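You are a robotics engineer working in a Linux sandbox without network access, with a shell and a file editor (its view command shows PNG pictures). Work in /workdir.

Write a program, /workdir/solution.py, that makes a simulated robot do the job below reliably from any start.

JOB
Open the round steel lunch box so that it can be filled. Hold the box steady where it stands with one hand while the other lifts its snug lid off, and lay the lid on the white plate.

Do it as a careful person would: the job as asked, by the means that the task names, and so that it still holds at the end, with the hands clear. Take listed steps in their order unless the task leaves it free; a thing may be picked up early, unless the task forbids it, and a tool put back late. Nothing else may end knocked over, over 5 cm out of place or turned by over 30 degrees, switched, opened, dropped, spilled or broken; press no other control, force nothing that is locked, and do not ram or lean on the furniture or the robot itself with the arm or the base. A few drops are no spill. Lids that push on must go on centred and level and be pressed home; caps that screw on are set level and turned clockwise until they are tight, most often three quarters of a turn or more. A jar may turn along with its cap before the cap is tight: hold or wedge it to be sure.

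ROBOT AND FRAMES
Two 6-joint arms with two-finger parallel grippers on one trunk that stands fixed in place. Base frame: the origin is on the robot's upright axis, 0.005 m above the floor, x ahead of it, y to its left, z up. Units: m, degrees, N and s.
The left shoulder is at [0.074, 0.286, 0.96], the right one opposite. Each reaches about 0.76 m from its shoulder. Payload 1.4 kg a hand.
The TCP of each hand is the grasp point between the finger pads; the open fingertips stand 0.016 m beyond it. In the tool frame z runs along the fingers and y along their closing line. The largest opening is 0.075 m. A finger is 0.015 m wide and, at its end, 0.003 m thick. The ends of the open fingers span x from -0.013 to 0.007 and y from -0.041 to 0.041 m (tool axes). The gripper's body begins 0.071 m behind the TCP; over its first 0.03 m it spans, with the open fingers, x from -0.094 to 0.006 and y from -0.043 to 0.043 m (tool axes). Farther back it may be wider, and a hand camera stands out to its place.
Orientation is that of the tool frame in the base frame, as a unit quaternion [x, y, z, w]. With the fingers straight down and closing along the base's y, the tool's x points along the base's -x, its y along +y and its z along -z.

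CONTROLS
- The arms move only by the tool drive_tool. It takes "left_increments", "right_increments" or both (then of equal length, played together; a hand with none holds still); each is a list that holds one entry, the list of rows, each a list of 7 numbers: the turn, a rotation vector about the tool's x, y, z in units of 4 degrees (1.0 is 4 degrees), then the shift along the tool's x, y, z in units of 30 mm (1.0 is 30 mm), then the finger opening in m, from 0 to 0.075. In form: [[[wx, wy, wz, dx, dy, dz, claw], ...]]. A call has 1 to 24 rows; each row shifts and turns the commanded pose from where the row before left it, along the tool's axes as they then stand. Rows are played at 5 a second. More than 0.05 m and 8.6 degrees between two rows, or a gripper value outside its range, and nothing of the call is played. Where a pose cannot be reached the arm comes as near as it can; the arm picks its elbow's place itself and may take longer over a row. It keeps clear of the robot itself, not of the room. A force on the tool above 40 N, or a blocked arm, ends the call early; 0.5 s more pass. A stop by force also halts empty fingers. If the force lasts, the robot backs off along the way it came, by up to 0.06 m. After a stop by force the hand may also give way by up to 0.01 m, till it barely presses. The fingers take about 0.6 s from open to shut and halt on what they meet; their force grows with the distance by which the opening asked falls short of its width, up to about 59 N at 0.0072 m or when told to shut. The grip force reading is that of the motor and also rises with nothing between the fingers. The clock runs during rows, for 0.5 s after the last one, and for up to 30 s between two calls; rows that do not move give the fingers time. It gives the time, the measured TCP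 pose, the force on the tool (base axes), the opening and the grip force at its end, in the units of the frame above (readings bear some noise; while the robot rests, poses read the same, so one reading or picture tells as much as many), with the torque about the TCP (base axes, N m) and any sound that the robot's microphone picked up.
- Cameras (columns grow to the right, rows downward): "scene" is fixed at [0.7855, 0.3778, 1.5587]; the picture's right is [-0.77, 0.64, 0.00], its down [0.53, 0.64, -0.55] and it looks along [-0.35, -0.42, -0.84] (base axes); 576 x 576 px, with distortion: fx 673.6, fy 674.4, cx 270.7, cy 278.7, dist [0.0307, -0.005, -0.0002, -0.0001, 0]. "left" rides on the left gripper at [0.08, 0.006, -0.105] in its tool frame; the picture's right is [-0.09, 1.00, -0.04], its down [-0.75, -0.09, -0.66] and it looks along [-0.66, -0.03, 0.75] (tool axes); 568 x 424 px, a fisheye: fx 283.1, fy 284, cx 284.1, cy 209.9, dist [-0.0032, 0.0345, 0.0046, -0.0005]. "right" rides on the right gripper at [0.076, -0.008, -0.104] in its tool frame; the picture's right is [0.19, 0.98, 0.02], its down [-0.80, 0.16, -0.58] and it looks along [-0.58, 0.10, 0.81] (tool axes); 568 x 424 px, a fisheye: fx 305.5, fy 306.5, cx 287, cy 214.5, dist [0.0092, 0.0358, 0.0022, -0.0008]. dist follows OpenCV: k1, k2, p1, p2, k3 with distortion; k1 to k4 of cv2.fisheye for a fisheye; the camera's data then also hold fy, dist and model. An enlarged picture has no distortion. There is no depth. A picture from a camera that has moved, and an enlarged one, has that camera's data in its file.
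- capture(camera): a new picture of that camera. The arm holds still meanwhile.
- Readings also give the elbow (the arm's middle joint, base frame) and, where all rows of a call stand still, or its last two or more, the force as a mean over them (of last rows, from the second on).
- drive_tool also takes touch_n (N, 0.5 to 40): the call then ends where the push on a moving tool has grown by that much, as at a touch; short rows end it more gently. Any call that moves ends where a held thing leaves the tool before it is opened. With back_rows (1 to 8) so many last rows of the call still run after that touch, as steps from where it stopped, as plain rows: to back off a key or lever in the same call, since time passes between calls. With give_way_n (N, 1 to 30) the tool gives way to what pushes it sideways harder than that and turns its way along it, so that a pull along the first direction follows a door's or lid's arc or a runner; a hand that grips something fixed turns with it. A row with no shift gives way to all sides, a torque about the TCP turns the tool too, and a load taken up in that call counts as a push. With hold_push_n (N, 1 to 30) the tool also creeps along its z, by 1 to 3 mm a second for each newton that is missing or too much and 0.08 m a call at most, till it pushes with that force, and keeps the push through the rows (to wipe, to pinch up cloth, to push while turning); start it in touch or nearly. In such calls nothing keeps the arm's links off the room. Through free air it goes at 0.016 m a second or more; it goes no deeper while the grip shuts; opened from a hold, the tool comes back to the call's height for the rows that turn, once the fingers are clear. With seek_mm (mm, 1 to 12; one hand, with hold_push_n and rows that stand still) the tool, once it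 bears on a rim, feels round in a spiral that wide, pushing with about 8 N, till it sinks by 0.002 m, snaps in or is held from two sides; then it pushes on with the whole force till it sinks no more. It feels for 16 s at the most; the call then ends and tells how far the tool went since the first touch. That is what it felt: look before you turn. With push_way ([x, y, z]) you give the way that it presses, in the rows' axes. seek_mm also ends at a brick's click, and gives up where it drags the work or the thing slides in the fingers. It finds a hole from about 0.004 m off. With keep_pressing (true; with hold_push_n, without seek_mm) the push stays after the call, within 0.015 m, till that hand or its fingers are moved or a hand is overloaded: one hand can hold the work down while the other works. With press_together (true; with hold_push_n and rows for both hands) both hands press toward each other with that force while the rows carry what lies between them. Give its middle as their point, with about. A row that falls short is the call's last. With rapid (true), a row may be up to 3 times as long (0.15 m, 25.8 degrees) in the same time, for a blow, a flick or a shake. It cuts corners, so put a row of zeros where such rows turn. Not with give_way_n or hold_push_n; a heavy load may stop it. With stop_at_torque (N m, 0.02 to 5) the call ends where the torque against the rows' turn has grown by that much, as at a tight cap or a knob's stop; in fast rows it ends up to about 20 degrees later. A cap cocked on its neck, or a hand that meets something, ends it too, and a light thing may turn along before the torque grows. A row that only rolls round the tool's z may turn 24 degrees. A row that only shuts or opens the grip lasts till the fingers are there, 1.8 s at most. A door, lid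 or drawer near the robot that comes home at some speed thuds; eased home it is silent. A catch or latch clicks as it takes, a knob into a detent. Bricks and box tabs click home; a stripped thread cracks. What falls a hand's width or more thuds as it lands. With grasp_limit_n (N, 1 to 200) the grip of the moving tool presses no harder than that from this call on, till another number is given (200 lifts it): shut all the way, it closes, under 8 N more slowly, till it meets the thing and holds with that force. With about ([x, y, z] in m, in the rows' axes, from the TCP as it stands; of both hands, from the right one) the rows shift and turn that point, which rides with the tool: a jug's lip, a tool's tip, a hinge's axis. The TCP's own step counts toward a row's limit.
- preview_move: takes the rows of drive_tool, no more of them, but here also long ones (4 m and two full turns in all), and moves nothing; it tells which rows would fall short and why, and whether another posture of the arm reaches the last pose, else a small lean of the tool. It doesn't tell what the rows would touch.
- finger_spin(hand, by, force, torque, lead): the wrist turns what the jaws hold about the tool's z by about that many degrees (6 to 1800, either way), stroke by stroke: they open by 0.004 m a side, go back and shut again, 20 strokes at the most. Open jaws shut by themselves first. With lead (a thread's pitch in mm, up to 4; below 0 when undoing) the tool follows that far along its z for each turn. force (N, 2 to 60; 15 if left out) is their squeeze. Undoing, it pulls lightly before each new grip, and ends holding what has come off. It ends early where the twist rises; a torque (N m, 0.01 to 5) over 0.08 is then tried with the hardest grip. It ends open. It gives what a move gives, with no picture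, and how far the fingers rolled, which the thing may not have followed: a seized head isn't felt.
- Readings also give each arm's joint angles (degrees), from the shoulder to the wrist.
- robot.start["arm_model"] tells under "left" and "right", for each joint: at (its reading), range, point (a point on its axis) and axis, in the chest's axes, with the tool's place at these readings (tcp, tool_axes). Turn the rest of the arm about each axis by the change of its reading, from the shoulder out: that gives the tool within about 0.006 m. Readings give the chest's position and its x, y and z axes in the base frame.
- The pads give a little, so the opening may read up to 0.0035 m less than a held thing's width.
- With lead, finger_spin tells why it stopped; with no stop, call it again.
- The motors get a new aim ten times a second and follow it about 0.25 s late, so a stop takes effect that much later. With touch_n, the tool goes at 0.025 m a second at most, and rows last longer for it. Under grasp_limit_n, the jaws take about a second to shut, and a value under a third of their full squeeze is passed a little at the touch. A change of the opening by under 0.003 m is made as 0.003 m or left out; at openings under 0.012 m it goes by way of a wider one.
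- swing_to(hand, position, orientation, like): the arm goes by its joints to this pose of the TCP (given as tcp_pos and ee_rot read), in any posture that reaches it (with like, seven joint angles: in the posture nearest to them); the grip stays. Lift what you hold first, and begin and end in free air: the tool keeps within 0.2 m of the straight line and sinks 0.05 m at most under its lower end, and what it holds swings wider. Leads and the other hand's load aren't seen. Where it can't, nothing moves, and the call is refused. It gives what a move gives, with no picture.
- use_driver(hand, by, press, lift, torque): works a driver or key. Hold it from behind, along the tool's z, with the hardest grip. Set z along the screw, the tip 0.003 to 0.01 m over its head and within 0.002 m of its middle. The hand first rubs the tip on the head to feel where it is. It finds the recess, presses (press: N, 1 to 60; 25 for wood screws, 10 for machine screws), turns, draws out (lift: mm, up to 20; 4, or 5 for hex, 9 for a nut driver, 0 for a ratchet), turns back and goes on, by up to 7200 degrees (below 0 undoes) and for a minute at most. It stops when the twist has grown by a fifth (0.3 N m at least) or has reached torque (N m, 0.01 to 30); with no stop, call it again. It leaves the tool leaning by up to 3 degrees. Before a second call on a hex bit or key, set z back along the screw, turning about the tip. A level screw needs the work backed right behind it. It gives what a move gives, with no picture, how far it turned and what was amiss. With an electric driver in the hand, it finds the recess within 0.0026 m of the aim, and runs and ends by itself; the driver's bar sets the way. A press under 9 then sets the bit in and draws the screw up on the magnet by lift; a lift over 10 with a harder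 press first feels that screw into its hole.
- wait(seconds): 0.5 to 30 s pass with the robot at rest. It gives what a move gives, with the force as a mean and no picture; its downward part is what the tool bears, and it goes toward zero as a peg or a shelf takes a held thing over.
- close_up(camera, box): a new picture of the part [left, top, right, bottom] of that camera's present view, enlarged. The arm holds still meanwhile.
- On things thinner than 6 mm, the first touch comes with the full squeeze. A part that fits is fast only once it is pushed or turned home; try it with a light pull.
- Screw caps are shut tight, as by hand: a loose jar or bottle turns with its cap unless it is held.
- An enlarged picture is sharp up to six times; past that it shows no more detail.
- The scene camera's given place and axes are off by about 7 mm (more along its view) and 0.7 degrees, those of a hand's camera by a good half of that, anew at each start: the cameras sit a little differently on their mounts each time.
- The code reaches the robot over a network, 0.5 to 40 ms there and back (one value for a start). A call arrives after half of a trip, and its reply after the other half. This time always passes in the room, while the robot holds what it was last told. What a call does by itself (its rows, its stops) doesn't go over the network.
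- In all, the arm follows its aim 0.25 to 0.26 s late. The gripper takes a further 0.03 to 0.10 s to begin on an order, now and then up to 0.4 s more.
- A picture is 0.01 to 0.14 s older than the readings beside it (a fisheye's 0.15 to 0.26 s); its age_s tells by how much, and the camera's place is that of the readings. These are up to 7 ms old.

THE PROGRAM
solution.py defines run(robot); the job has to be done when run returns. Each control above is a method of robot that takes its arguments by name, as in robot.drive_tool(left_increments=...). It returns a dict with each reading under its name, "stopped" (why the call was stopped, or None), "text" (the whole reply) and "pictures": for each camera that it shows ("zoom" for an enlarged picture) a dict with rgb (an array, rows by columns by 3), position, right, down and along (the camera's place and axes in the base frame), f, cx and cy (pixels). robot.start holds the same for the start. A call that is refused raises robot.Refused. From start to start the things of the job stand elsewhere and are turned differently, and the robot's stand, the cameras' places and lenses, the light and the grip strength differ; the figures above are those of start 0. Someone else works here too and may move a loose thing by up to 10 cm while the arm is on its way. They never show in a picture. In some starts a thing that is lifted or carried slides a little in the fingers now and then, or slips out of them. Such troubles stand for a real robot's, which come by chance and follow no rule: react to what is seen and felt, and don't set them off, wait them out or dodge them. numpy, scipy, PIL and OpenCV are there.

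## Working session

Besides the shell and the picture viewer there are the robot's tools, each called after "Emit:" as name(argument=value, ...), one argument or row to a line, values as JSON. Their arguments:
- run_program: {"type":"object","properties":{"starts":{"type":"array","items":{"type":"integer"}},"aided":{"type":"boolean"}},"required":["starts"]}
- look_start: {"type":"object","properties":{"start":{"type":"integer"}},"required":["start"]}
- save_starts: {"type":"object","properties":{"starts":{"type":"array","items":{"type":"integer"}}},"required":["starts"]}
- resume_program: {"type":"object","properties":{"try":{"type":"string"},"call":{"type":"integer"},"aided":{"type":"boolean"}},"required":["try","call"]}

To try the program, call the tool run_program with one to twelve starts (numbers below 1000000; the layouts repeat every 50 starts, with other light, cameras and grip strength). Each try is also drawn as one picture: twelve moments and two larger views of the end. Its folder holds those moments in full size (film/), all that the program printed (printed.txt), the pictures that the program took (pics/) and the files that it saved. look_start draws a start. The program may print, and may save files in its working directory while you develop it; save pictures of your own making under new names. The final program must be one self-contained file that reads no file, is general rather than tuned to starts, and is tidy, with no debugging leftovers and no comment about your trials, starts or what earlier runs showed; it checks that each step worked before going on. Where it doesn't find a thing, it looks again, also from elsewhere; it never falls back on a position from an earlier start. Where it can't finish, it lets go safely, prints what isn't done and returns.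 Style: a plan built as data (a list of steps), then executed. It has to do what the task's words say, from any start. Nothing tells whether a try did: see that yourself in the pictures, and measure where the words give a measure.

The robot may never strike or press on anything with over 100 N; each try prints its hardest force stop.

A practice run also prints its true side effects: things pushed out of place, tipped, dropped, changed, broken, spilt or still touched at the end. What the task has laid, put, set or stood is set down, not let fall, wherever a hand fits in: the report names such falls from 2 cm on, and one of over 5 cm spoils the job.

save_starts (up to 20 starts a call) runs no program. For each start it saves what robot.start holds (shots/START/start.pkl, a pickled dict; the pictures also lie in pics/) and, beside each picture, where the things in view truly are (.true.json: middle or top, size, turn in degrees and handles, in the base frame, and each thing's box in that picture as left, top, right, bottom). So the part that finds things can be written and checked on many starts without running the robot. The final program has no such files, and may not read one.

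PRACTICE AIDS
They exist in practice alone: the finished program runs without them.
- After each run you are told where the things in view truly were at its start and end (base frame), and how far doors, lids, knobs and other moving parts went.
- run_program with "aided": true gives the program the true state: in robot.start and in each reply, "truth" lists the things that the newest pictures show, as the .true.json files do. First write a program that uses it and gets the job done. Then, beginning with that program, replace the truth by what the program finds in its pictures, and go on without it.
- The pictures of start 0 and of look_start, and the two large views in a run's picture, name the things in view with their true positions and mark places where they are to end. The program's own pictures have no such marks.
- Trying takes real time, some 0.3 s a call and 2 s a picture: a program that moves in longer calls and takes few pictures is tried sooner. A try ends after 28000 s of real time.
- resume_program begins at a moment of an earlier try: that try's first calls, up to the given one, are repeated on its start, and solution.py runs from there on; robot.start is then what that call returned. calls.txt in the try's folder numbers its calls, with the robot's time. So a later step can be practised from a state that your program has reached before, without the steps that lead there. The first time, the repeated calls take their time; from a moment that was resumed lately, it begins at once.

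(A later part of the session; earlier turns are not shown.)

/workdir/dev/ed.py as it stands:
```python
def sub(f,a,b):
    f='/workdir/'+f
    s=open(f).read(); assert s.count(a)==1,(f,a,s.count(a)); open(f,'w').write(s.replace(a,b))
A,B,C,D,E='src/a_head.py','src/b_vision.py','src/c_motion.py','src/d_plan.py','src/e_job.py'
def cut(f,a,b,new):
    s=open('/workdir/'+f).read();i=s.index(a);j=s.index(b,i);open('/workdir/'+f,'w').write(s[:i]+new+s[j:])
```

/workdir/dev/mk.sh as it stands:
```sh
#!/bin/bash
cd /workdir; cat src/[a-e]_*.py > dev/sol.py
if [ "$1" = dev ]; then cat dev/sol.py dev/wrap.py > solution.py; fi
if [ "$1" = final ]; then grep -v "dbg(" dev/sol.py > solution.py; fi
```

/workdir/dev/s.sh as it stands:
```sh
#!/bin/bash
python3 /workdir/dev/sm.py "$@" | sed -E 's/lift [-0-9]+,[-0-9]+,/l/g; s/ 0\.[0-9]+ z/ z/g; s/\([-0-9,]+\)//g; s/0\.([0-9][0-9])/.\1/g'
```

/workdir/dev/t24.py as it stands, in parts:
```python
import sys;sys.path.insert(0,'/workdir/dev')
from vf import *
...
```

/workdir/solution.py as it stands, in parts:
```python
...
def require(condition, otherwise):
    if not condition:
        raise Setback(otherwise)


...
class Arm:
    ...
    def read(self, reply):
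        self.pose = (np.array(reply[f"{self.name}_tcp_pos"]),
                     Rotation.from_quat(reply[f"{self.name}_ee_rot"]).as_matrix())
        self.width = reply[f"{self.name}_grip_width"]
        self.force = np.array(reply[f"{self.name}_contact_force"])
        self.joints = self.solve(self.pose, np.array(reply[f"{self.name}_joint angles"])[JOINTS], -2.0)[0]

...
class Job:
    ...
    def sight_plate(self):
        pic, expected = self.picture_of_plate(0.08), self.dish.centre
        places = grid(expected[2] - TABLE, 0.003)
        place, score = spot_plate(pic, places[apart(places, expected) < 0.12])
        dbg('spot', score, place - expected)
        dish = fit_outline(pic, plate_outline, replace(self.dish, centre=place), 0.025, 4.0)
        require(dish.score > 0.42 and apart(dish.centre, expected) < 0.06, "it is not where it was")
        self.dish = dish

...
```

```bash
cd /workdir && cat src/b_vision.py && cat dev/wrap.py && cat dev/sm.py
```

```text
# ------------------------------------------------------------------ pictures

def project(pic, points):
    """Pixels of base-frame points."""
    d = points - pic["position"]
    x, y, z = d @ pic["right"], d @ pic["down"], d @ pic["along"]
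    k = pic.get("dist")
    if pic.get("model") == "fisheye":
        r = np.hypot(x, y) + 1e-12
        t = np.arctan2(r, z)
        gain = t * np.polyval([*k[::-1], 1.0], np.minimum(t * t, 2.5)) / r
    else:
        gain = 1.0 / np.maximum(z, 1e-3)
        if k is not None:
            r2 = np.minimum((x * x + y * y) * gain ** 2, 1.0)
            gain = gain * (1 + k[0] * r2 + k[1] * r2 ** 2 + k[4] * r2 ** 3)
    return np.stack([pic["f"] * x * gain + pic["cx"],
                     pic.get("fy", pic["f"]) * y * gain + pic["cy"]], -1)


def in_view(pic, pixels):
    rows, columns = pic["rgb"].shape[:2]
    return ((pixels >= 1) & (pixels <= [columns - 2, rows - 2])).all(-1)


def frame_for(view, points):
    """The part of a view that, enlarged and without distortion, just holds the points."""
    axes = np.array([view["right"], view["down"], view["along"]])
    rays = unit(points - view["position"]) @ axes.T
    plane = rays[:, :2] / np.maximum(rays[:, 2:], 0.4)
    corners = np.array([(x, y, 1.0) for x, y in product(*np.sort(plane, 0)[[0, -1]].T)])
    size = np.array(view["rgb"].shape[1::-1])
    low, high = np.clip(np.sort(project(view, view["position"] + corners @ axes), 0)[1:3], 0, size)
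    half = np.maximum((high - low) / 2, 40)
    middle = np.clip((low + high) / 2, half, size - half)
    return [int(value) for value in (*(middle - half), *(middle + half))]


def cells(image, pixels):
    """Row and column indices of the nearest pixels."""
    return (np.clip(np.rint(pixels[..., 1]), 0, image.shape[0] - 1).astype(int),
            np.clip(np.rint(pixels[..., 0]), 0, image.shape[1] - 1).astype(int))


def values_at(pic, image, points):
    return image[cells(image, project(pic, points))]


def log_image(pic):
    return np.log(pic["rgb"].astype(np.float32) + 25.0).mean(-1)


def pixels_per_metre(pic, point):
    across = unit(np.cross(point - pic["position"], pic["down"])) * 0.001
    return np.linalg.norm(project(pic, point + across) - project(pic, point)) * 1000


def normals_of(curves):
    tangent = unit(np.gradient(curves, axis=-2))
    return np.stack([-tangent[..., 1], tangent[..., 0]], -1)


def arc(centre, radius, start, stop, count):
    angles = np.linspace(start, stop, count, axis=-1)
    return centre[..., None, :] + radius * heading(angles)


def drum(centre, radius, low=0.0, high=0.0):
    """Points round both ends of an upright cylinder."""
    return np.vstack([arc(centre + UP * height, radius, 0.0, 360.0, 37) for height in (low, high)])


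def facing(eye, centre, radius):
    """Bearing of the eye from an upright cylinder, and half the angle of the side that it sees."""
    return bearing(eye - centre), np.degrees(np.arccos(np.minimum(radius / apart(eye, centre), 0.95)))


def near_arc(eye, centre, radius, count):
    view, half = facing(eye, centre, radius)
    return arc(centre, radius, view - half + 9, view + half - 9, count)


def flanks(eye, centre, radius, low, high, count):
    view, half = facing(eye, centre, radius)
    heights = np.linspace(low, high, count)[:, None] * UP
    return [(centre + radius * heading(view + side * half))[..., None, :] + heights for side in (1, -1)]


def lid_outline(eye, centre, count, lower_edge="step"):
    """Curves of the lid as seen from eye, each as (points, weight, kind): lower edge, top, gleam and sides."""
    view, half = facing(eye, centre, LID_RADIUS)
    from_above = (eye - centre) @ UP > LID_EDGE
    middle, reach = np.where(from_above, view + 180, view), np.where(from_above, 168 - half, half - 10)
    return [(near_arc(eye, centre + UP * 0.001, LID_RADIUS, count), 0.7, lower_edge),
            (arc(centre + UP * LID_EDGE, LID_RADIUS - 0.0014, middle - reach, middle + reach, count), 1.2, "step"),
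            (near_arc(eye, centre + UP * 0.0095, LID_RADIUS - 0.001, count), 0.7, "gleam"),
            *[(side, 0.25, "step") for side in flanks(eye, centre, LID_RADIUS, 0.0015, 0.008, count)]]


def body_outline(eye, centre, count):
    """Curves of the box without its lid: the dark rim, the foot and the sides."""
    return [(near_arc(eye, centre + UP * 0.0004, BOX_RADIUS + 0.0006, count), 1.2, "seam"),
            (near_arc(eye, centre - UP * (BOX_HEIGHT - 0.001), BOX_RADIUS - 0.001, count), 0.5, "step"),
            *[(side, 0.7, "step") for side in flanks(eye, centre, BOX_RADIUS, 0.005 - BOX_HEIGHT, -0.006, count)]]


def box_outline(eye, centre, count):
    """Curves of the box with the lid lying level on it."""
    return lid_outline(eye, centre, count)[1:] + body_outline(eye, centre, count)


def loose_outline(eye, centre, count, dx, dy, lift, way):
    """Curves of the box with its lid shifted, and lifted at the edge that a hand heading that way meets."""
    axes = turn(heading(way + 90.0) * lift / (2 * LID_RADIUS))
    middle = centre + [dx, dy, lift / 2]
    lid = lid_outline((eye - middle) @ axes, np.zeros(3), count, "fall")
    return [(points @ axes.T + middle, *rest) for points, *rest in lid] + body_outline(eye, centre, count)


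def plate_outline(eye, centre, count):
    return [(arc(centre, PLATE_RADIUS, a, a + 120.0, count), 1.0, "fall") for a in (0.0, 120.0, 240.0)]


def finger_outline(eye, centre, count):
    """Curves of a hand's own open fingers in the tool frame, with centre at their tips."""
    curves = []
    for edge in map(np.array, FINGER_EDGES):
        z = np.linspace(edge[0, 2], edge[-1, 2], count)
        points = np.stack([np.interp(z, edge[:, 2], values) for values in edge.T], -1) + [0.0, WIDE_OPEN / 2, 0.0]
        curves += [(centre + points * [1, side, 1] - TIP, 1.0, "step") for side in (1, -1)]
    return curves


def edge_maps(pic, directions=12):
    """Strength of long edges at each pixel, for each direction of their normal."""
    grey = log_image(pic)
    y, x = np.mgrid[-9:10, -9:10]
    maps = []
    for a in np.arange(directions) * np.pi / directions:
        across, along = x * np.cos(a) + y * np.sin(a), y * np.cos(a) - x * np.sin(a)
        kernel = across * np.exp(-across ** 2 / 2.0 - along ** 2 / 32.0)
        response = np.abs(cv2.filter2D(grey, -1, 2 * kernel / np.abs(kernel).sum()))
        maps.append(cv2.dilate(response, np.ones((3, 3))))
    maps = np.array(maps)
    return np.clip((maps - np.roll(maps, directions // 2, 0)) / (maps + 0.12), 0, 1)


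def outline_scores(pic, outline, places):
    """How well an outline lies on the picture's edges at each of many places."""
    maps = edge_maps(pic)
    total = weights = 0.0
    for points, weight, kind in outline(pic["position"], places, 18):
        weight *= kind != "gleam"
        pixels = project(pic, points)
        which = np.rint(bearing(normals_of(pixels)) / 180 * len(maps)).astype(int) % len(maps)
        strength = maps[(which, *cells(maps[0], pixels))]
        total = total + weight * np.where(in_view(pic, pixels), strength, 0.1).mean(-1)
        weights += weight
    return total / weights


def grid(height, step):
    """Places all over the work area, at a height above the table."""
    x, y = np.meshgrid(*(np.arange(*limits, step) for limits in WORK_AREA))
    return np.stack([x.ravel(), y.ravel(), np.full(x.size, TABLE + height)], -1)


def disc(places, radius):
    """Points spread evenly over a level disc at each place."""
    i = np.arange(24)
    return places[..., None, :] + radius * np.sqrt((i + 0.5) / 24)[:, None] * heading(i * 137.5)


def roughness(pic):
    """Fine grain at each pixel: high on the stone top, low on steel and china."""
    grey = log_image(pic)
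    return cv2.blur(np.abs(cv2.GaussianBlur(grey, (0, 0), 1.0) - cv2.GaussianBlur(grey, (0, 0), 2.0)), (5, 5))


def whiteness(pic):
    least = cv2.GaussianBlur(pic["rgb"].min(-1).astype(np.float32), (0, 0), 1.5)
    return np.clip(least / np.percentile(least, 98.5), 0, 1)


def spot_plate(pic, places):
    """The best of the given places for the plate, and its score."""
    white = whiteness(pic)
    pixels = project(pic, disc(places, PLATE_RADIUS * 0.95))
    filled = (white[cells(white, pixels)] * in_view(pic, pixels)).mean(-1)
    scores = outline_scores(pic, plate_outline, places) * filled ** 2
    return places[scores.argmax()], scores.max()


def spot_lid(pic, places, outline=lid_outline, weights=1.0):
    """The best of the given places for the smooth lid, and its score."""
    grain = np.median(values_at(pic, roughness(pic), disc(places + UP * LID_EDGE, 0.045)), -1)
    scores = weights * outline_scores(pic, outline, places) / (1 + (grain / 0.02) ** 2)
    return places[scores.argmax()], scores.max()


def spot_box(pic, places):
    """The same for the covered box: a bright lid over a darker wall, with stone around it."""
    grey, top = cv2.blur(log_image(pic), (5, 5)), places + UP * LID_EDGE
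    around = np.percentile(values_at(pic, roughness(pic), arc(top, 0.085, 0.0, 345.0, 24)), 60, axis=-1)
    lid = values_at(pic, grey, disc(top, 0.05)).mean(-1)
    wall = np.percentile(values_at(pic, grey, disc(places - UP * 0.08, 0.05)), 20, axis=-1)
    return spot_lid(pic, places, box_outline, np.clip(0.5 + around / 0.02, 0, 1) * np.clip(0.5 + lid - wall, 0.5, 1))


def sample(image, pixels):
    """The image's values on a grid of pixel positions."""
    pixels = pixels.astype(np.float32)
    return cv2.remap(image, pixels[..., 0], pixels[..., 1], cv2.INTER_LINEAR, borderMode=cv2.BORDER_REPLICATE)


def dark_lines(grey, width, depth):
    dip = grey_closing(grey, (1, width)) - grey
    return dip ** 2 / (dip ** 2 + depth ** 2)


def edge_profiles(image, pixels, normals, kind, span):
    """Evidence for a curve at each offset across it, by stretches of it.

    A "step" is any edge, a "fall" is darker below or outside, a "seam" may be a dark line and a "gleam"
    is a bright one.
    """
    strip = sample(image, pixels[:, None] + normals[:, None] * np.arange(-span, span + 1)[:, None])
    grey = strip.reshape(STRETCHES, -1, strip.shape[1]).mean(1)
    if kind == "gleam":
        return dark_lines(-gaussian_filter1d(grey, 2.0, axis=1), 31, 0.3)
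    slope = gaussian_filter1d(grey, 1.0, axis=1, order=1)
    slope = np.maximum(-slope, 0.0) if kind == "fall" else np.abs(slope)
    peak = maximum_filter1d(slope, 7, axis=1)
    edges = (slope / (peak + 1e-6)) ** 3 * peak / (peak + 0.02)
    return np.maximum(dark_lines(grey, 11, 0.2), 0.8 * edges) if kind == "seam" else edges


@dataclass
class Sighting:
    """A thing as one camera has it; each hand goes by what its own camera sees."""
    centre: np.ndarray
    tilt: np.ndarray = field(default_factory=lambda: np.zeros(3))  # a level rotation vector
    shape: np.ndarray = field(default_factory=lambda: np.zeros(0))  # further numbers that its outline takes
    score: float = 0.0  # how well the outline matched, from 0 to 1

    def pose_with(self, offset, axes, point=TIP):
        """Tool pose that has a point of the tool at an offset from the centre."""
        lean = turn(self.tilt)
        return self.centre + lean @ (offset - axes @ point), lean @ axes

    def offset_of(self, point):
        return (point - self.centre) @ turn(self.tilt)


def fit_outline(pic, outline, guess, shift, lean=0.0, leeway=()):
    """Fit an outline to the picture, within about shift (m), lean (degrees) and leeway (shape) of a guess."""
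    image = log_image(pic)
    random = np.random.default_rng(0)
    first = np.array([*guess.centre, *guess.tilt[:2], *guess.shape])
    limits = np.array([*np.broadcast_to(shift, 3), *np.radians([lean, lean]), *leeway]) + 1e-9
    reach = (max(*limits[:3], *leeway) * 1.6 + limits[3] * 0.1) * pixels_per_metre(pic, guess.centre)

    def curves(pose):
        axes = turn([*pose[3:5], 0.0])
        parts = outline((pic["position"] - pose[:3]) @ axes, np.zeros(3), STRETCHES * 12, *pose[5:])
        return project(pic, np.array([part[0] for part in parts]) @ axes.T + pose[:3]), parts

    pose = first
    for share in (1.0, 0.4, 0.12):
        pixels, parts = curves(pose)
        normals = normals_of(pixels)
        span = int(reach * share) + 8
        evidence = np.concatenate([edge_profiles(image, p, n, part[2], span)
                                   for p, n, part in zip(pixels, normals, parts)])
        evidence[~in_view(pic, pixels).reshape(len(evidence), -1).all(1)] = 0.15
        weights = np.repeat([part[1] for part in parts], STRETCHES)
        slopes = np.array([((curves(pose + 1e-6 * e)[0] - pixels) * normals).sum(-1)
                           .reshape(len(evidence), -1).mean(1) / 1e-6 for e in np.eye(len(pose))])

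        def rate(steps, blur):
            table = gaussian_filter1d(maximum_filter1d(evidence, 2 * int(blur) + 1, axis=1), max(blur, 0.6), axis=1)
            at = np.clip(steps @ slopes + span, 0, 2 * span - 1e-6)
            low, rows = at.astype(int), np.arange(len(table))
            found = table[rows, low] * (1 + low - at) + table[rows, low + 1] * (at - low)
            return found @ weights / weights.sum() - 0.01 * (((pose + steps - first) / limits) ** 2).sum(1)

        steps = random.normal(size=(20000, len(pose))) * limits * share * 0.6
        blur = span / 12
        while True:
            scores = rate(steps, blur)
            best = steps[np.argsort(-scores)[:150]]
            if blur < 0.25:
                break
            stiffness = slopes @ slopes.T / len(evidence) / (0.5 * blur) ** 2 + np.diag((limits * share * 0.3) ** -2.0)
            spread = np.linalg.cholesky(np.linalg.inv(stiffness))
            steps = np.vstack([best, np.repeat(best, 30, 0) + random.normal(size=(4500, len(pose))) @ spread.T])
            blur *= 0.7
        pose = pose + best[0]
    return Sighting(pose[:3], np.array([*pose[3:5], 0.0]), pose[5:], scores.max())


def fit_shut_box(pic, guess, shift, lean):
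    """Fit the covered box. Its level edges look alike, so several heights are tried."""
    rough = fit_outline(pic, box_outline, Sighting(guess.centre, guess.tilt), shift, lean)
    more = np.ceil(shift / LID_EDGE)
    fits = [fit_outline(pic, box_outline, Sighting(rough.centre + turn(rough.tilt) @ UP * dz, rough.tilt), 0.006, 3.0)
            for dz in np.arange(-more, more + 1) * LID_EDGE]
    return max(fits, key=lambda fit: fit.score - 0.03 * ((fit.centre[2] - guess.centre[2]) / shift) ** 2)


def fit_loose_lid(pic, guess, way, lifts):
    """Fit the box and a lid that may be lifted at one edge; the shape is the lid's shift and that lift."""
    fits = [fit_outline(pic, partial(loose_outline, way=way), replace(guess, shape=np.array([0.0, 0.0, lift])),
                        (0.008, 0.008, 0.005), 3.0, (0.007, 0.007, 0.003)) for lift in lifts]
    return max(fits, key=lambda fit: fit.score)


def find_bottle(pics, last):
    """Foot of the red bottle; it stays where it last was unless the pictures show it elsewhere."""
    places = np.vstack([last, grid(0.0, 0.005)])
    heights = np.linspace(0.015, BOTTLE_HEIGHT - 0.01, 8)[:, None] * UP
    total = np.r_[0.25, np.zeros(len(places) - 1)]
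    for pic in pics:
        r, g, b = np.moveaxis(pic["rgb"].astype(float), -1, 0)
        red = cv2.GaussianBlur(((r > 1.9 * g + 10) & (r > 1.4 * b)).astype(np.float32), (0, 0), 1.5)
        away = unit(flat(places - pic["position"]))[:, None] * BOTTLE_RADIUS
        across = np.cross(away, UP)
        foot = places[:, None]

        def share(*points):
            pixels = project(pic, np.concatenate(points, 1))
            return (red[cells(red, pixels)] * in_view(pic, pixels)).mean(1)

        total += (share(*[foot + heights + s * across for s in (-0.75, 0, 0.75)], foot - 0.7 * away)
                  - share(*[foot + heights + s * across for s in (-1.3, 1.3)])
                  - 0.5 * share(foot - 1.4 * away, foot + away + UP * (BOTTLE_HEIGHT + 0.015)))
    return places[total.argmax()] if total.max() > 0.55 else last




# ===== development wrapper =====
import pickle as _pk, inspect as _ins, traceback as _tb
np.set_printoptions(precision=3,suppress=True,linewidth=160)
_f=lambda v,k=1000:','.join(f'{x*k:.0f}' for x in v)
class _Spy:
    def __init__(s,r):
        s._r=r;s.start=r.start;s.Refused=r.Refused;s.log=[];s.truth={};s.last=r.start;s.out=open('trace.txt','w');s.n=0;s._note(r.start)
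    def _note(s,r):
        for t in r.get('truth') or []: s.truth[t['name']]=t
    def things(s):
        return ' '.join(f"{n.split()[-1]} {_f(t['centre'])} y{t['yaw']:.0f} t{t['tilt']}" for n,t in s.truth.items() if 'lunch' in n)
    def __getattr__(s,name):
        def call(**kw):
            r=getattr(s._r,name)(**kw);s.n+=1
            if name=='preview_move':
                if 'short' in r['text']: open('texts.txt','a').write(f'#{s.n} '+r['text']+'\n')
                return r
            s._note(r)
            tag='/'.join([f.function for f in _ins.stack(0)[1:8] if f.function not in('play','glide','reach','picture','follow','outlooks','find_bottle','close_up','picture_of_box','_pl','run','_run','<module>','call','carry_out','_run_code','_run_module_as_main','<lambda>','<listcomp>')][:2][::-1])
            if name in('capture','close_up'):
                pic=list(r['pictures'].values())[0];pic['_i']=len(s.log)
                s.log.append(dict(tag=tag,cam=kw['camera'],pic=pic,truth=dict(s.truth),fits=[],read={k:v for k,v in s.last.items() if k not in('pictures','text','truth','arm_model')}))
                print(s.n,tag,'PIC',len(s.log)-1,kw['camera'],s.things(),file=s.out,flush=True)
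            elif 'clock' in r:
                s.last=r;open('texts.txt','a').write(''.join(f'#{s.n} {l}\n' for l in r['text'].split('\n') if not l.startswith(('left_','right_','clock','chest','truth','left joints','right joints'))))
                print(s.n,tag,f"t{r['clock']:.0f}",' | '.join(f"{h[0].upper()} {_f(r[h+'_tcp_pos'])} F {_f(r[h+'_contact_force'],1)} w{r[h+'_grip_width']*1000:.1f} g{r[h+'_grip_force']:.0f}" for h in('left','right')),r['stopped'] or '',file=s.out,flush=True)
                if r['stopped']: print('  [stop]',s.n,tag,r['stopped'][:90])
            return r
        return call
_depth=[0]
def _wrapfit(name):
    f=globals()[name]
    def g(pic,*a,**k):
        _depth[0]+=1
        try: r=f(pic,*a,**k)
        finally: _depth[0]-=1
        if '_i' in pic and not _depth[0]:
            o,kw,guess={'fit_shut_box':lambda:('box_outline',{},a[0]),'fit_loose_lid':lambda:('loose_outline',{'way':a[1]},a[0]),'fit_outline':lambda:(getattr(a[0],'func',a[0]).__name__,getattr(a[0],'keywords',{}),a[1])}[name]()
            if o!='finger_outline': _spy.log[pic['_i']]['fits'].append((o,kw,vars(guess),vars(r)))
            print('     fit',o[:-8],_f(r.centre),'moved',_f(r.centre-guess.centre),'tilt',np.degrees(r.tilt[:2]).round(1),'shape',_f(r.shape),'score %.2f'%r.score,file=_spy.out,flush=True)
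        return r
    globals()[name]=g
for _n in('fit_outline','fit_shut_box','fit_loose_lid'): _wrapfit(_n)
_play=Rig.play;_J=[]
def _pl(self,aims=None,claws=None,*a,**k):
    q0={arm:arm.joints.copy() for arm in (aims or {})}
    r=_play(self,aims,claws,*a,**k)
    for arm in q0: _J.append((_spy.n,arm.name,q0[arm],np.array(aims[arm]),arm.joints.copy(),r))
    return r
Rig.play=_pl
def dbg(*a):
    if isinstance(a[0],Job):
        j=a[0]
        if len(a)==1: a=('stance',*map(int,vars(j.stance).values()),'bottle',_f(j.bottle))
        else:
            arm=a[1];o=j.seen[arm].offset_of(arm.place_of(lower_tip(arm.width) if arm is j.lifter else OTHER_TIP))
            a=('s%.2f r%.0f z%.1f a%.0f'%(j.seen[arm].score,np.hypot(*o[:2])*1000,o[2]*1000,bearing(-o))+(' p%.1f'%j.fingertip()[2] if arm is j.lifter else ''),)
    print('     ',*a,file=_spy.out,flush=True)
_run=run
def run(robot):
    global _spy
    for _c in('scene','left','right'):
        if _c not in robot.start['pictures']: robot.start['pictures'][_c]=robot.capture(camera=_c)['pictures'][_c]
    _spy=_Spy(robot)
    try: _run(_spy)
    except Setback as e: print("FAILURE",e)
    except Exception: print(_tb.format_exc()[-700:])
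    _pk.dump(_spy.log,open('log.pkl','wb'));_pk.dump(_J,open('j.pkl','wb'))
# one-paragraph summary for each run
import sys,os,re,glob
def runs(r):
    n,_,st=r.partition('s')
    return sorted(glob.glob(f'/workdir/runs/{int(n):03d}_start{st or "*"}'),key=lambda d:int(d.split('start')[-1]))
for a in sys.argv[1:]:
  for d in runs(a):
    out=[];tag='';low=1
    for l in open(d+'/trace.txt'):
        w=l.split()
        if l[0].isdigit():
            tag=w[1]
            if tag=='take_off' and 'w11' not in l and 'w12' not in l and float(re.search(r' w([\d.]+)',l).group(1))<20: out.append('GRIP'+re.search(r' w([\d.]+)',l).group(1))
            continue
        if re.match(r's0\.',w[0]):
            if 'lid_lift' not in tag: low=min(low,float(w[0][1:]))
            if 'bears_well' in tag: out.append('H'+w[2][1:])
            if tag=='slip_under/look': out.append('| S '+' '.join(w[1:3]))
            if 'lid_lift' in tag: out.append(w[2])
        elif w[0]=='stance': out.append('/'.join(w[1:5]))
        elif w[0]=='askew': out.append('K'+w[1])
        elif w[0]=='xbottle': out.append('B'+','.join('%.0f'%(float(x)*100) for x in re.findall(r'-?[\d.]+',l)[:2]))
        elif w[0] in('stays','onplate','onbox'): out.append(w[0][:4]+'%.2f'%float(w[1])+('/%.2f'%float(w[2]) if w[0]=='onplate' else ''))
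        elif w[0]=='N': out.append('N'+w[1])
        elif w[:2]==['fit','loose']: out.append('lift '+w[-3]+' '+w[-1])
        elif w[:2]==['fit','plate']: out.append('P'+w[-1])
        elif w[:2]==['fit','lid']: out.append('L'+w[-1]+'('+w[4]+')')
    print(d.split('start')[-1]+':',' '.join(out),'min',low)
```

```bash
cd /workdir && python3 - <<'EOF'
import sys
sys.path.insert(0,'/workdir/dev')
from ed import *
sub(E, "require(dish.score > 0.42 and", "require(dish.score > 0.37 and")
EOF
bash dev/mk.sh dev && python3 -c "import ast;ast.parse(open('/workdir/solution.py').read());print('ok')"
```

```text
ok
```

Emit:
run_program(
  starts=[405,505,461,472,123,124,125,126,127,128,129,555],
)

```text
start 405: the program ran to its end; ended at 114 s after 152 calls; force stops 0; side effects: none; picture: runs/055_start405/film.png
truly, at the start (base frame, m): steel lunch box middle [0.705, -0.054, 0.805], turned 76.0 degrees; snack plate middle [0.565, 0.212, 0.764], turned 2.0 degrees
truly, at the end (base frame, m): steel lunch box middle [0.704, -0.053, 0.805], turned 74.0 degrees; snack plate middle [0.565, 0.212, 0.764], turned 2.0 degrees; lunch box lid middle [0.562, 0.208, 0.766], turned 93.0 degrees
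Done: the box is open and its lid lies on the plate.

start 505: the program ran to its end; ended at 95 s after 115 calls; force stops 0; side effects: none; picture: runs/055_start505/film.png
truly, at the start (base frame, m): steel lunch box middle [0.705, -0.054, 0.805], turned 76.0 degrees; snack plate middle [0.565, 0.212, 0.764], turned 2.0 degrees
truly, at the end (base frame, m): steel lunch box middle [0.705, -0.051, 0.805], turned 74.0 degrees; snack plate middle [0.565, 0.212, 0.764], turned 2.0 degrees; lunch box lid middle [0.559, 0.208, 0.766], turned 96.0 degrees
Done: the box is open and its lid lies on the plate.

start 461: the program ran to its end; ended at 117 s after 144 calls; force stops 0; side effects: none; picture: runs/055_start461/film.png
truly, at the start (base frame, m): steel lunch box middle [0.717, -0.053, 0.799], turned 0.0 degrees; snack plate middle [0.614, 0.139, 0.759], turned -4.0 degrees
truly, at the end (base frame, m): steel lunch box middle [0.721, -0.051, 0.799], turned -3.0 degrees; snack plate middle [0.614, 0.139, 0.759], turned -4.0 degrees; lunch box lid middle [0.611, 0.144, 0.761], turned 16.0 degrees
Done: the box is open and its lid lies on the plate.

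start 472: the program ran to its end; ended at 102 s after 131 calls; force stops 0; side effects: none; picture: runs/055_start472/film.png
truly, at the start (base frame, m): steel lunch box middle [0.688, -0.039, 0.791], turned 80.0 degrees; snack plate middle [0.506, 0.218, 0.75], turned 4.0 degrees; lunch box lid middle [0.688, -0.039, 0.849], turned 80.0 degrees
truly, at the end (base frame, m): steel lunch box middle [0.688, -0.038, 0.791], turned 77.0 degrees; snack plate middle [0.506, 0.218, 0.75], turned 4.0 degrees; lunch box lid middle [0.509, 0.22, 0.752], turned 86.0 degrees
Done: the box is open and its lid lies on the plate.

start 123: the program ran to its end; ended at 113 s after 149 calls; force stops 0; side effects: none; picture: runs/055_start123/film.png
truly, at the start (base frame, m): steel lunch box middle [0.653, -0.073, 0.79], turned 19.0 degrees; snack plate middle [0.581, 0.138, 0.749], turned -6.0 degrees; lunch box lid middle [0.653, -0.073, 0.848], turned 19.0 degrees
truly, at the end (base frame, m): steel lunch box middle [0.657, -0.075, 0.79], turned 22.0 degrees; snack plate middle [0.581, 0.138, 0.749], turned -6.0 degrees; lunch box lid middle [0.583, 0.14, 0.751], turned 49.0 degrees
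Done: the box is open and its lid lies on the plate.

start 124: the program ran to its end; ended at 92 s after 127 calls; force stops 0; side effects: none; picture: runs/055_start124/film.png
truly, at the start (base frame, m): steel lunch box middle [0.581, -0.051, 0.791], turned 80.0 degrees; snack plate middle [0.536, 0.197, 0.75], turned -2.0 degrees; lunch box lid middle [0.581, -0.051, 0.849], turned 80.0 degrees
truly, at the end (base frame, m): steel lunch box middle [0.582, -0.052, 0.791], turned 80.0 degrees; snack plate middle [0.536, 0.197, 0.75], turned -2.0 degrees; lunch box lid middle [0.535, 0.196, 0.752], turned 113.0 degrees
Done: the box is open and its lid lies on the plate.

start 125: the program ran to its end; ended at 96 s after 131 calls; force stops 0; side effects: none; picture: runs/055_start125/film.png
truly, at the start (base frame, m): steel lunch box middle [0.572, -0.128, 0.79], turned -48.0 degrees; snack plate middle [0.544, 0.14, 0.749], turned -6.0 degrees; lunch box lid middle [0.572, -0.128, 0.848], turned -48.0 degrees; nozzle cap middle [0.719, -0.03, 0.927], turned -61.0 degrees
truly, at the end (base frame, m): steel lunch box middle [0.576, -0.131, 0.79], turned -43.0 degrees; snack plate middle [0.544, 0.14, 0.749], turned -6.0 degrees; lunch box lid middle [0.543, 0.141, 0.751], turned -16.0 degrees; nozzle cap middle [0.719, -0.03, 0.927], turned -61.0 degrees
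Done: the box is open and its lid lies on the plate.

start 126: the program ran to its end; ended at 97 s after 140 calls; force stops 0; side effects: none; picture: runs/055_start126/film.png
truly, at the start (base frame, m): steel lunch box middle [0.662, 0.012, 0.796], turned 103.0 degrees; snack plate middle [0.573, 0.247, 0.755], turned 0.0 degrees
truly, at the end (base frame, m): steel lunch box middle [0.664, 0.015, 0.796], turned 101.0 degrees; snack plate middle [0.573, 0.247, 0.755], turned 0.0 degrees
Done: the box is open and its lid lies on the plate.

start 127: the program ran to its end; ended at 101 s after 137 calls; force stops 0; side effects: none; picture: runs/055_start127/film.png
truly, at the start (base frame, m): steel lunch box middle [0.594, -0.021, 0.794], turned 56.0 degrees; snack plate middle [0.548, 0.227, 0.754], turned -2.0 degrees; lunch box lid middle [0.594, -0.021, 0.853], turned 56.0 degrees
truly, at the end (base frame, m): steel lunch box middle [0.598, -0.022, 0.794], turned 52.0 degrees; snack plate middle [0.548, 0.227, 0.754], turned -2.0 degrees; lunch box lid middle [0.546, 0.226, 0.756], turned 93.0 degrees
Done: the box is open and its lid lies on the plate.

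start 128: the program ran to its end; ended at 96 s after 134 calls; force stops 0; side effects: none; picture: runs/055_start128/film.png
truly, at the start (base frame, m): steel lunch box middle [0.542, 0.027, 0.788], turned -9.0 degrees; snack plate middle [0.539, 0.241, 0.747], turned 3.0 degrees; lunch box lid middle [0.542, 0.027, 0.846], turned -9.0 degrees
truly, at the end (base frame, m): steel lunch box middle [0.539, 0.027, 0.788], turned -10.0 degrees; snack plate middle [0.539, 0.241, 0.747], turned 3.0 degrees; lunch box lid middle [0.541, 0.241, 0.749], turned 18.0 degrees
Done: the box is open and its lid lies on the plate.

start 129: the program ran to its end; ended at 102 s after 140 calls; force stops 0; side effects: none; picture: runs/055_start129/film.png
truly, at the start (base frame, m): steel lunch box middle [0.602, 0.03, 0.79], turned 160.0 degrees; snack plate middle [0.5, 0.21, 0.749], turned 7.0 degrees; lunch box lid middle [0.602, 0.03, 0.848], turned 160.0 degrees
truly, at the end (base frame, m): steel lunch box middle [0.605, 0.027, 0.79], turned 157.0 degrees; snack plate middle [0.5, 0.21, 0.749], turned 7.0 degrees; lunch box lid middle [0.503, 0.211, 0.751], turned 171.0 degrees
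Done: the box is open and its lid lies on the plate.

start 555: the program ran to its end; ended at 105 s after 133 calls; force stops 0; side effects: none; picture: runs/055_start555/film.png
truly, at the start (base frame, m): steel lunch box middle [0.705, -0.054, 0.805], turned 76.0 degrees; snack plate middle [0.565, 0.212, 0.764], turned 2.0 degrees; lunch box lid middle [0.705, -0.054, 0.863], turned 76.0 degrees
truly, at the end (base frame, m): steel lunch box middle [0.706, -0.053, 0.805], turned 73.0 degrees; snack plate middle [0.565, 0.212, 0.764], turned 2.0 degrees; lunch box lid middle [0.564, 0.21, 0.766], turned 85.0 degrees
Done: the box is open and its lid lies on the plate.
```

```bash
cd /workdir && dev/s.sh 55
```

```text
123: -78/-60/0/74 H-10.7 N12/13 K18/27 H-10.6 N22/26 K19/25 H-10.6 N19/25 K19/26 N18/25 l5 z-10.8 | S r56 z-12.9 l1 z1.8 l16 z19.4 L.45 P.70 L.53 P.37 L.48 onpl.00/.48 min .44
124: -92/-78/0/84 H-12.3 N13/13 K17/1 H-12.0 N26/30 K16/-0 N25/30 l7 z-12.5 | S r56 z-6.6 l11 z11.9 L.46 P.73 L.58 P.56 L.43 onpl.00/.43 min .38
125: -92/-78/0/80 H-9.7 N11/13 K10/10 H-9.7 N25/30 K10/9 N23/30 l7 z-9.4 | S r55 z-7.3 l11 z10.5 L.44 P.71 L.53 P.47 L.36 onpl.00/.36 min .43
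126: -84/-66/0/76 H-9.3 N12/13 K18/19 H-9.3 N24/27 K19/17 H-9.6 N22/26 K19/18 N20/25 l3 z-12.1 N21/25 | S r56 z-7.0 l11 z10.7 L.37 P.71 L.55 P.40 L.41 onpl.00/.41 min .43
127: -88/-74/0/88 H-8.3 N12/13 K20/-2 H-8.3 N25/30 K20/-3 H-8.3 N25/30 K21/-3 N25/30 l6 z-8.7 | S r58 z-9.0 l10 z11.2 L.49 P.74 L.58 P.46 L.41 onpl.00/.41 min .44
128: -86/-72/0/92 H-10.8 N11/13 K15/1 H-10.8 N26/30 K14/-0 H-10.6 N27/30 K15/-0 N24/30 l5 z-12.2 | S r58 z-10.4 l11 z10.3 L.49 P.76 L.56 P.57 L.38 onpl.00/.38 min .47
129: -84/-70/0/84 H-8.3 N11/13 K14/11 H-8.3 N25/30 K14/10 H-8.2 N26/30 K14/11 N25/30 l6 z-9.0 | S r55 z-8.5 l15 z12.0 L.39 P.73 L.53 P.44 L.33 onpl.00/.33 min .44
405: -72/-54/0/70 H-10.4 N14/13 K19/36 H-9.9 N21/24 K20/35 H-9.6 N18/23 K20/34 N16/23 l-1 z-15.6 N19/22 l1 z-18.5 N19/22 | S r56 z-9.3 l10 z8.4 L.44 P.70 L.60 P.47 L.46 onpl.00/.46 min .41
461: -68/-50/0/66 H-9.1 N12/13 K13/48 H-12.8 N8/13 K23/41 H-12.7 N18/20 K23/41 N14/22 l8 z-12.9 | S r58 z-7.0 l12 z10.7 L.36 P.68 L.43 P.52 L.41 onpl.00/.41 min .42
472: -72/-54/0/72 H-8.9 N10/13 K24/32 H-9.1 N19/25 K23/31 N17/24 l7 z-8.7 | S r56 z-6.0 l12 z11.3 L.41 P.47 L.51 P.34 L.43 onpl.00/.43 min .38
505: -72/-54/0/70 H-9.1 N9/13 K21/35 H-8.8 N22/24 K22/34 N14/24 l6 z-9.0 | S r57 z-10.5 l11 z10.7 L.43 P.71 L.58 P.50 L.39 onpl.00/.39 min .44
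555: -70/-52/0/70 H-7.9 N14/13 K24/37 H-8.1 N24/25 K24/36 N18/25 l6 z-8.2 | S r57 z-6.4 l16 z14.0 L.35 P.72 L.53 P.52 L.42 onpl.00/.42 min 0.4
```

View /workdir/runs/055_start126/film.png

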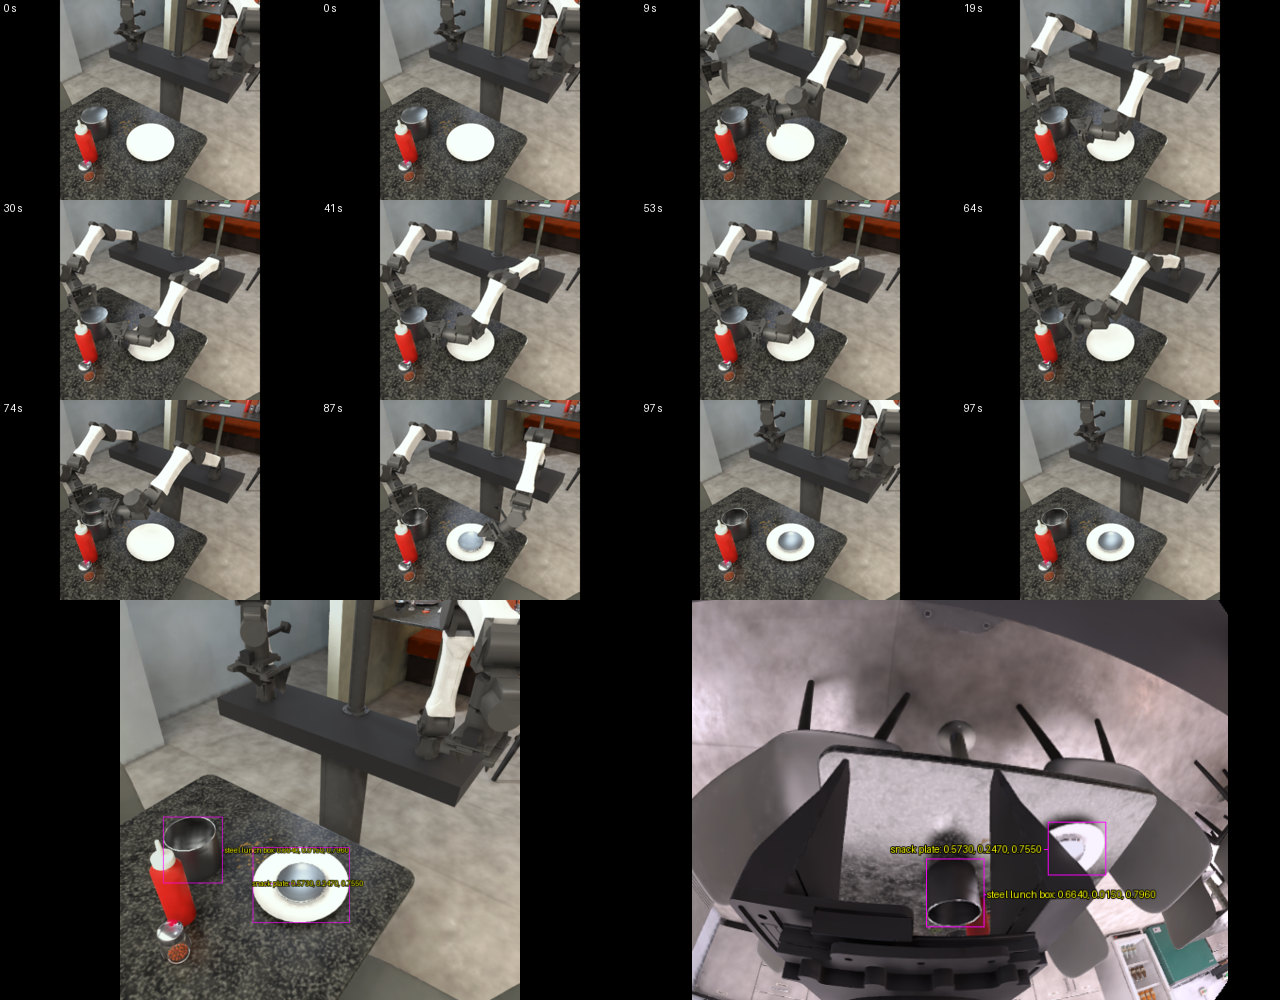

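```bash
cd /workdir && cp -r src src_ctx6 && bash dev/mk.sh final && awk 'length>120 {print FILENAME": "FNR": "length": "$0}' solution.py; python3 - <<'EOF'
import ast,re
src=open('/workdir/solution.py').read()
t=ast.parse(src)
# unused names
names={}
for n in ast.walk(t):
    if isinstance(n,ast.Name): names.setdefault(n.id,[0,0])[isinstance(n.ctx,ast.Load)]+=1
    if isinstance(n,ast.Attribute): names.setdefault(n.attr,[0,0])[isinstance(n.ctx,ast.Load)]+=1
for n in ast.walk(t):
    if isinstance(n,(ast.FunctionDef,ast.ClassDef)) and names.get(n.name,[0,0])[1]==0: print('unused def',n.name)
    if isinstance(n,(ast.Import,ast.ImportFrom)):
        for a in n.names:
            if names.get(a.asname or a.name,[0,0])[1]==0: print('unused import',a.name)
for k,(s,l) in names.items():
    if s and not l: print('stored not loaded',k)
for f in ast.walk(t):
    if isinstance(f,ast.FunctionDef):
        st={n.id for n in ast.walk(f) if isinstance(n,ast.Name) and isinstance(n.ctx,ast.Store)}|{a.arg for a in f.args.args}
        ld={n.id for n in ast.walk(f) if isinstance(n,ast.Name) and isinstance(n.ctx,ast.Load)}
        if st-ld-{'_'}: print(f.name,'unused locals',st-ld-{'_'})
EOF
```

```text
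solution.py: 799: 122:         return min(clearance(pose, LID_EDGE, bottle), apart(pose[0] + pose[1] @ lid, bottle) - LID_RADIUS - BOTTLE_RADIUS)
solution.py: 862: 125:         return self.rig.close_up(arm, drum(self.seen[arm].centre, LID_RADIUS + shift, -BOX_HEIGHT, LID_EDGE + shift + 0.005))
solution.py: 882: 123:         return -offset[2], bearing(-offset), np.degrees(np.arcsin(arm.pose[1][:, 1] @ turn(box.tilt) @ unit(flat(offset))))
solution.py: 921: 124:         waits = {arm: np.tile([0.0] * 6 + [arm.claw], (len(call[other]), 1)) for arm, other in (self.arms, self.arms[::-1])}
solution.py: 950: 121:             self.rig.glide({arm: (arm.pose[0] - heading(self.stance.push) * 0.018, arm.pose[1])}, speed=0.03, free=False)
solution.py: 1134: 149:         lid = fit_outline(self.rig.close_up(arm, drum(guess.centre, LID_RADIUS + 0.02, -0.02, 0.03)), lid_outline, guess, (0.012, 0.012, 0.006), 3.0)
unused def run
unused def __init__
unused def __init__
unused def __init__
stored not loaded _
plate_outline unused locals {'eye'}
finger_outline unused locals {'eye'}
sight_plate unused locals {'score'}
```

```bash
cd /workdir && cat dev/ed.py; grep -n "choose_stance\|calibrate" dev/*.py | grep -v "^dev/sol.py" | head -20; ls runs | tail -15; du -sh runs
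```

```text
def sub(f,a,b):
    f='/workdir/'+f
    s=open(f).read(); assert s.count(a)==1,(f,a,s.count(a)); open(f,'w').write(s.replace(a,b))
A,B,C,D,E='src/a_head.py','src/b_vision.py','src/c_motion.py','src/d_plan.py','src/e_job.py'
def cut(f,a,b,new):
    s=open('/workdir/'+f).read();i=s.index(a);j=s.index(b,i);open('/workdir/'+f,'w').write(s[:i]+new+s[j:])
dev/t14.py:7:    st,cost=choose_stance(L,R,c,b);B=Sighting(c)
dev/t3.py:11:    st,c=choose_stance(L,R,B,k); S=Sighting(B)
dev/x3.py:8:    globals()['choose_stance']=lambda *a:(st,0)
054_start411
054_start422
054_start455
055_start123
055_start124
055_start125
055_start126
055_start127
055_start128
055_start129
055_start405
055_start461
055_start472
055_start505
055_start555
9.6G	runs
```

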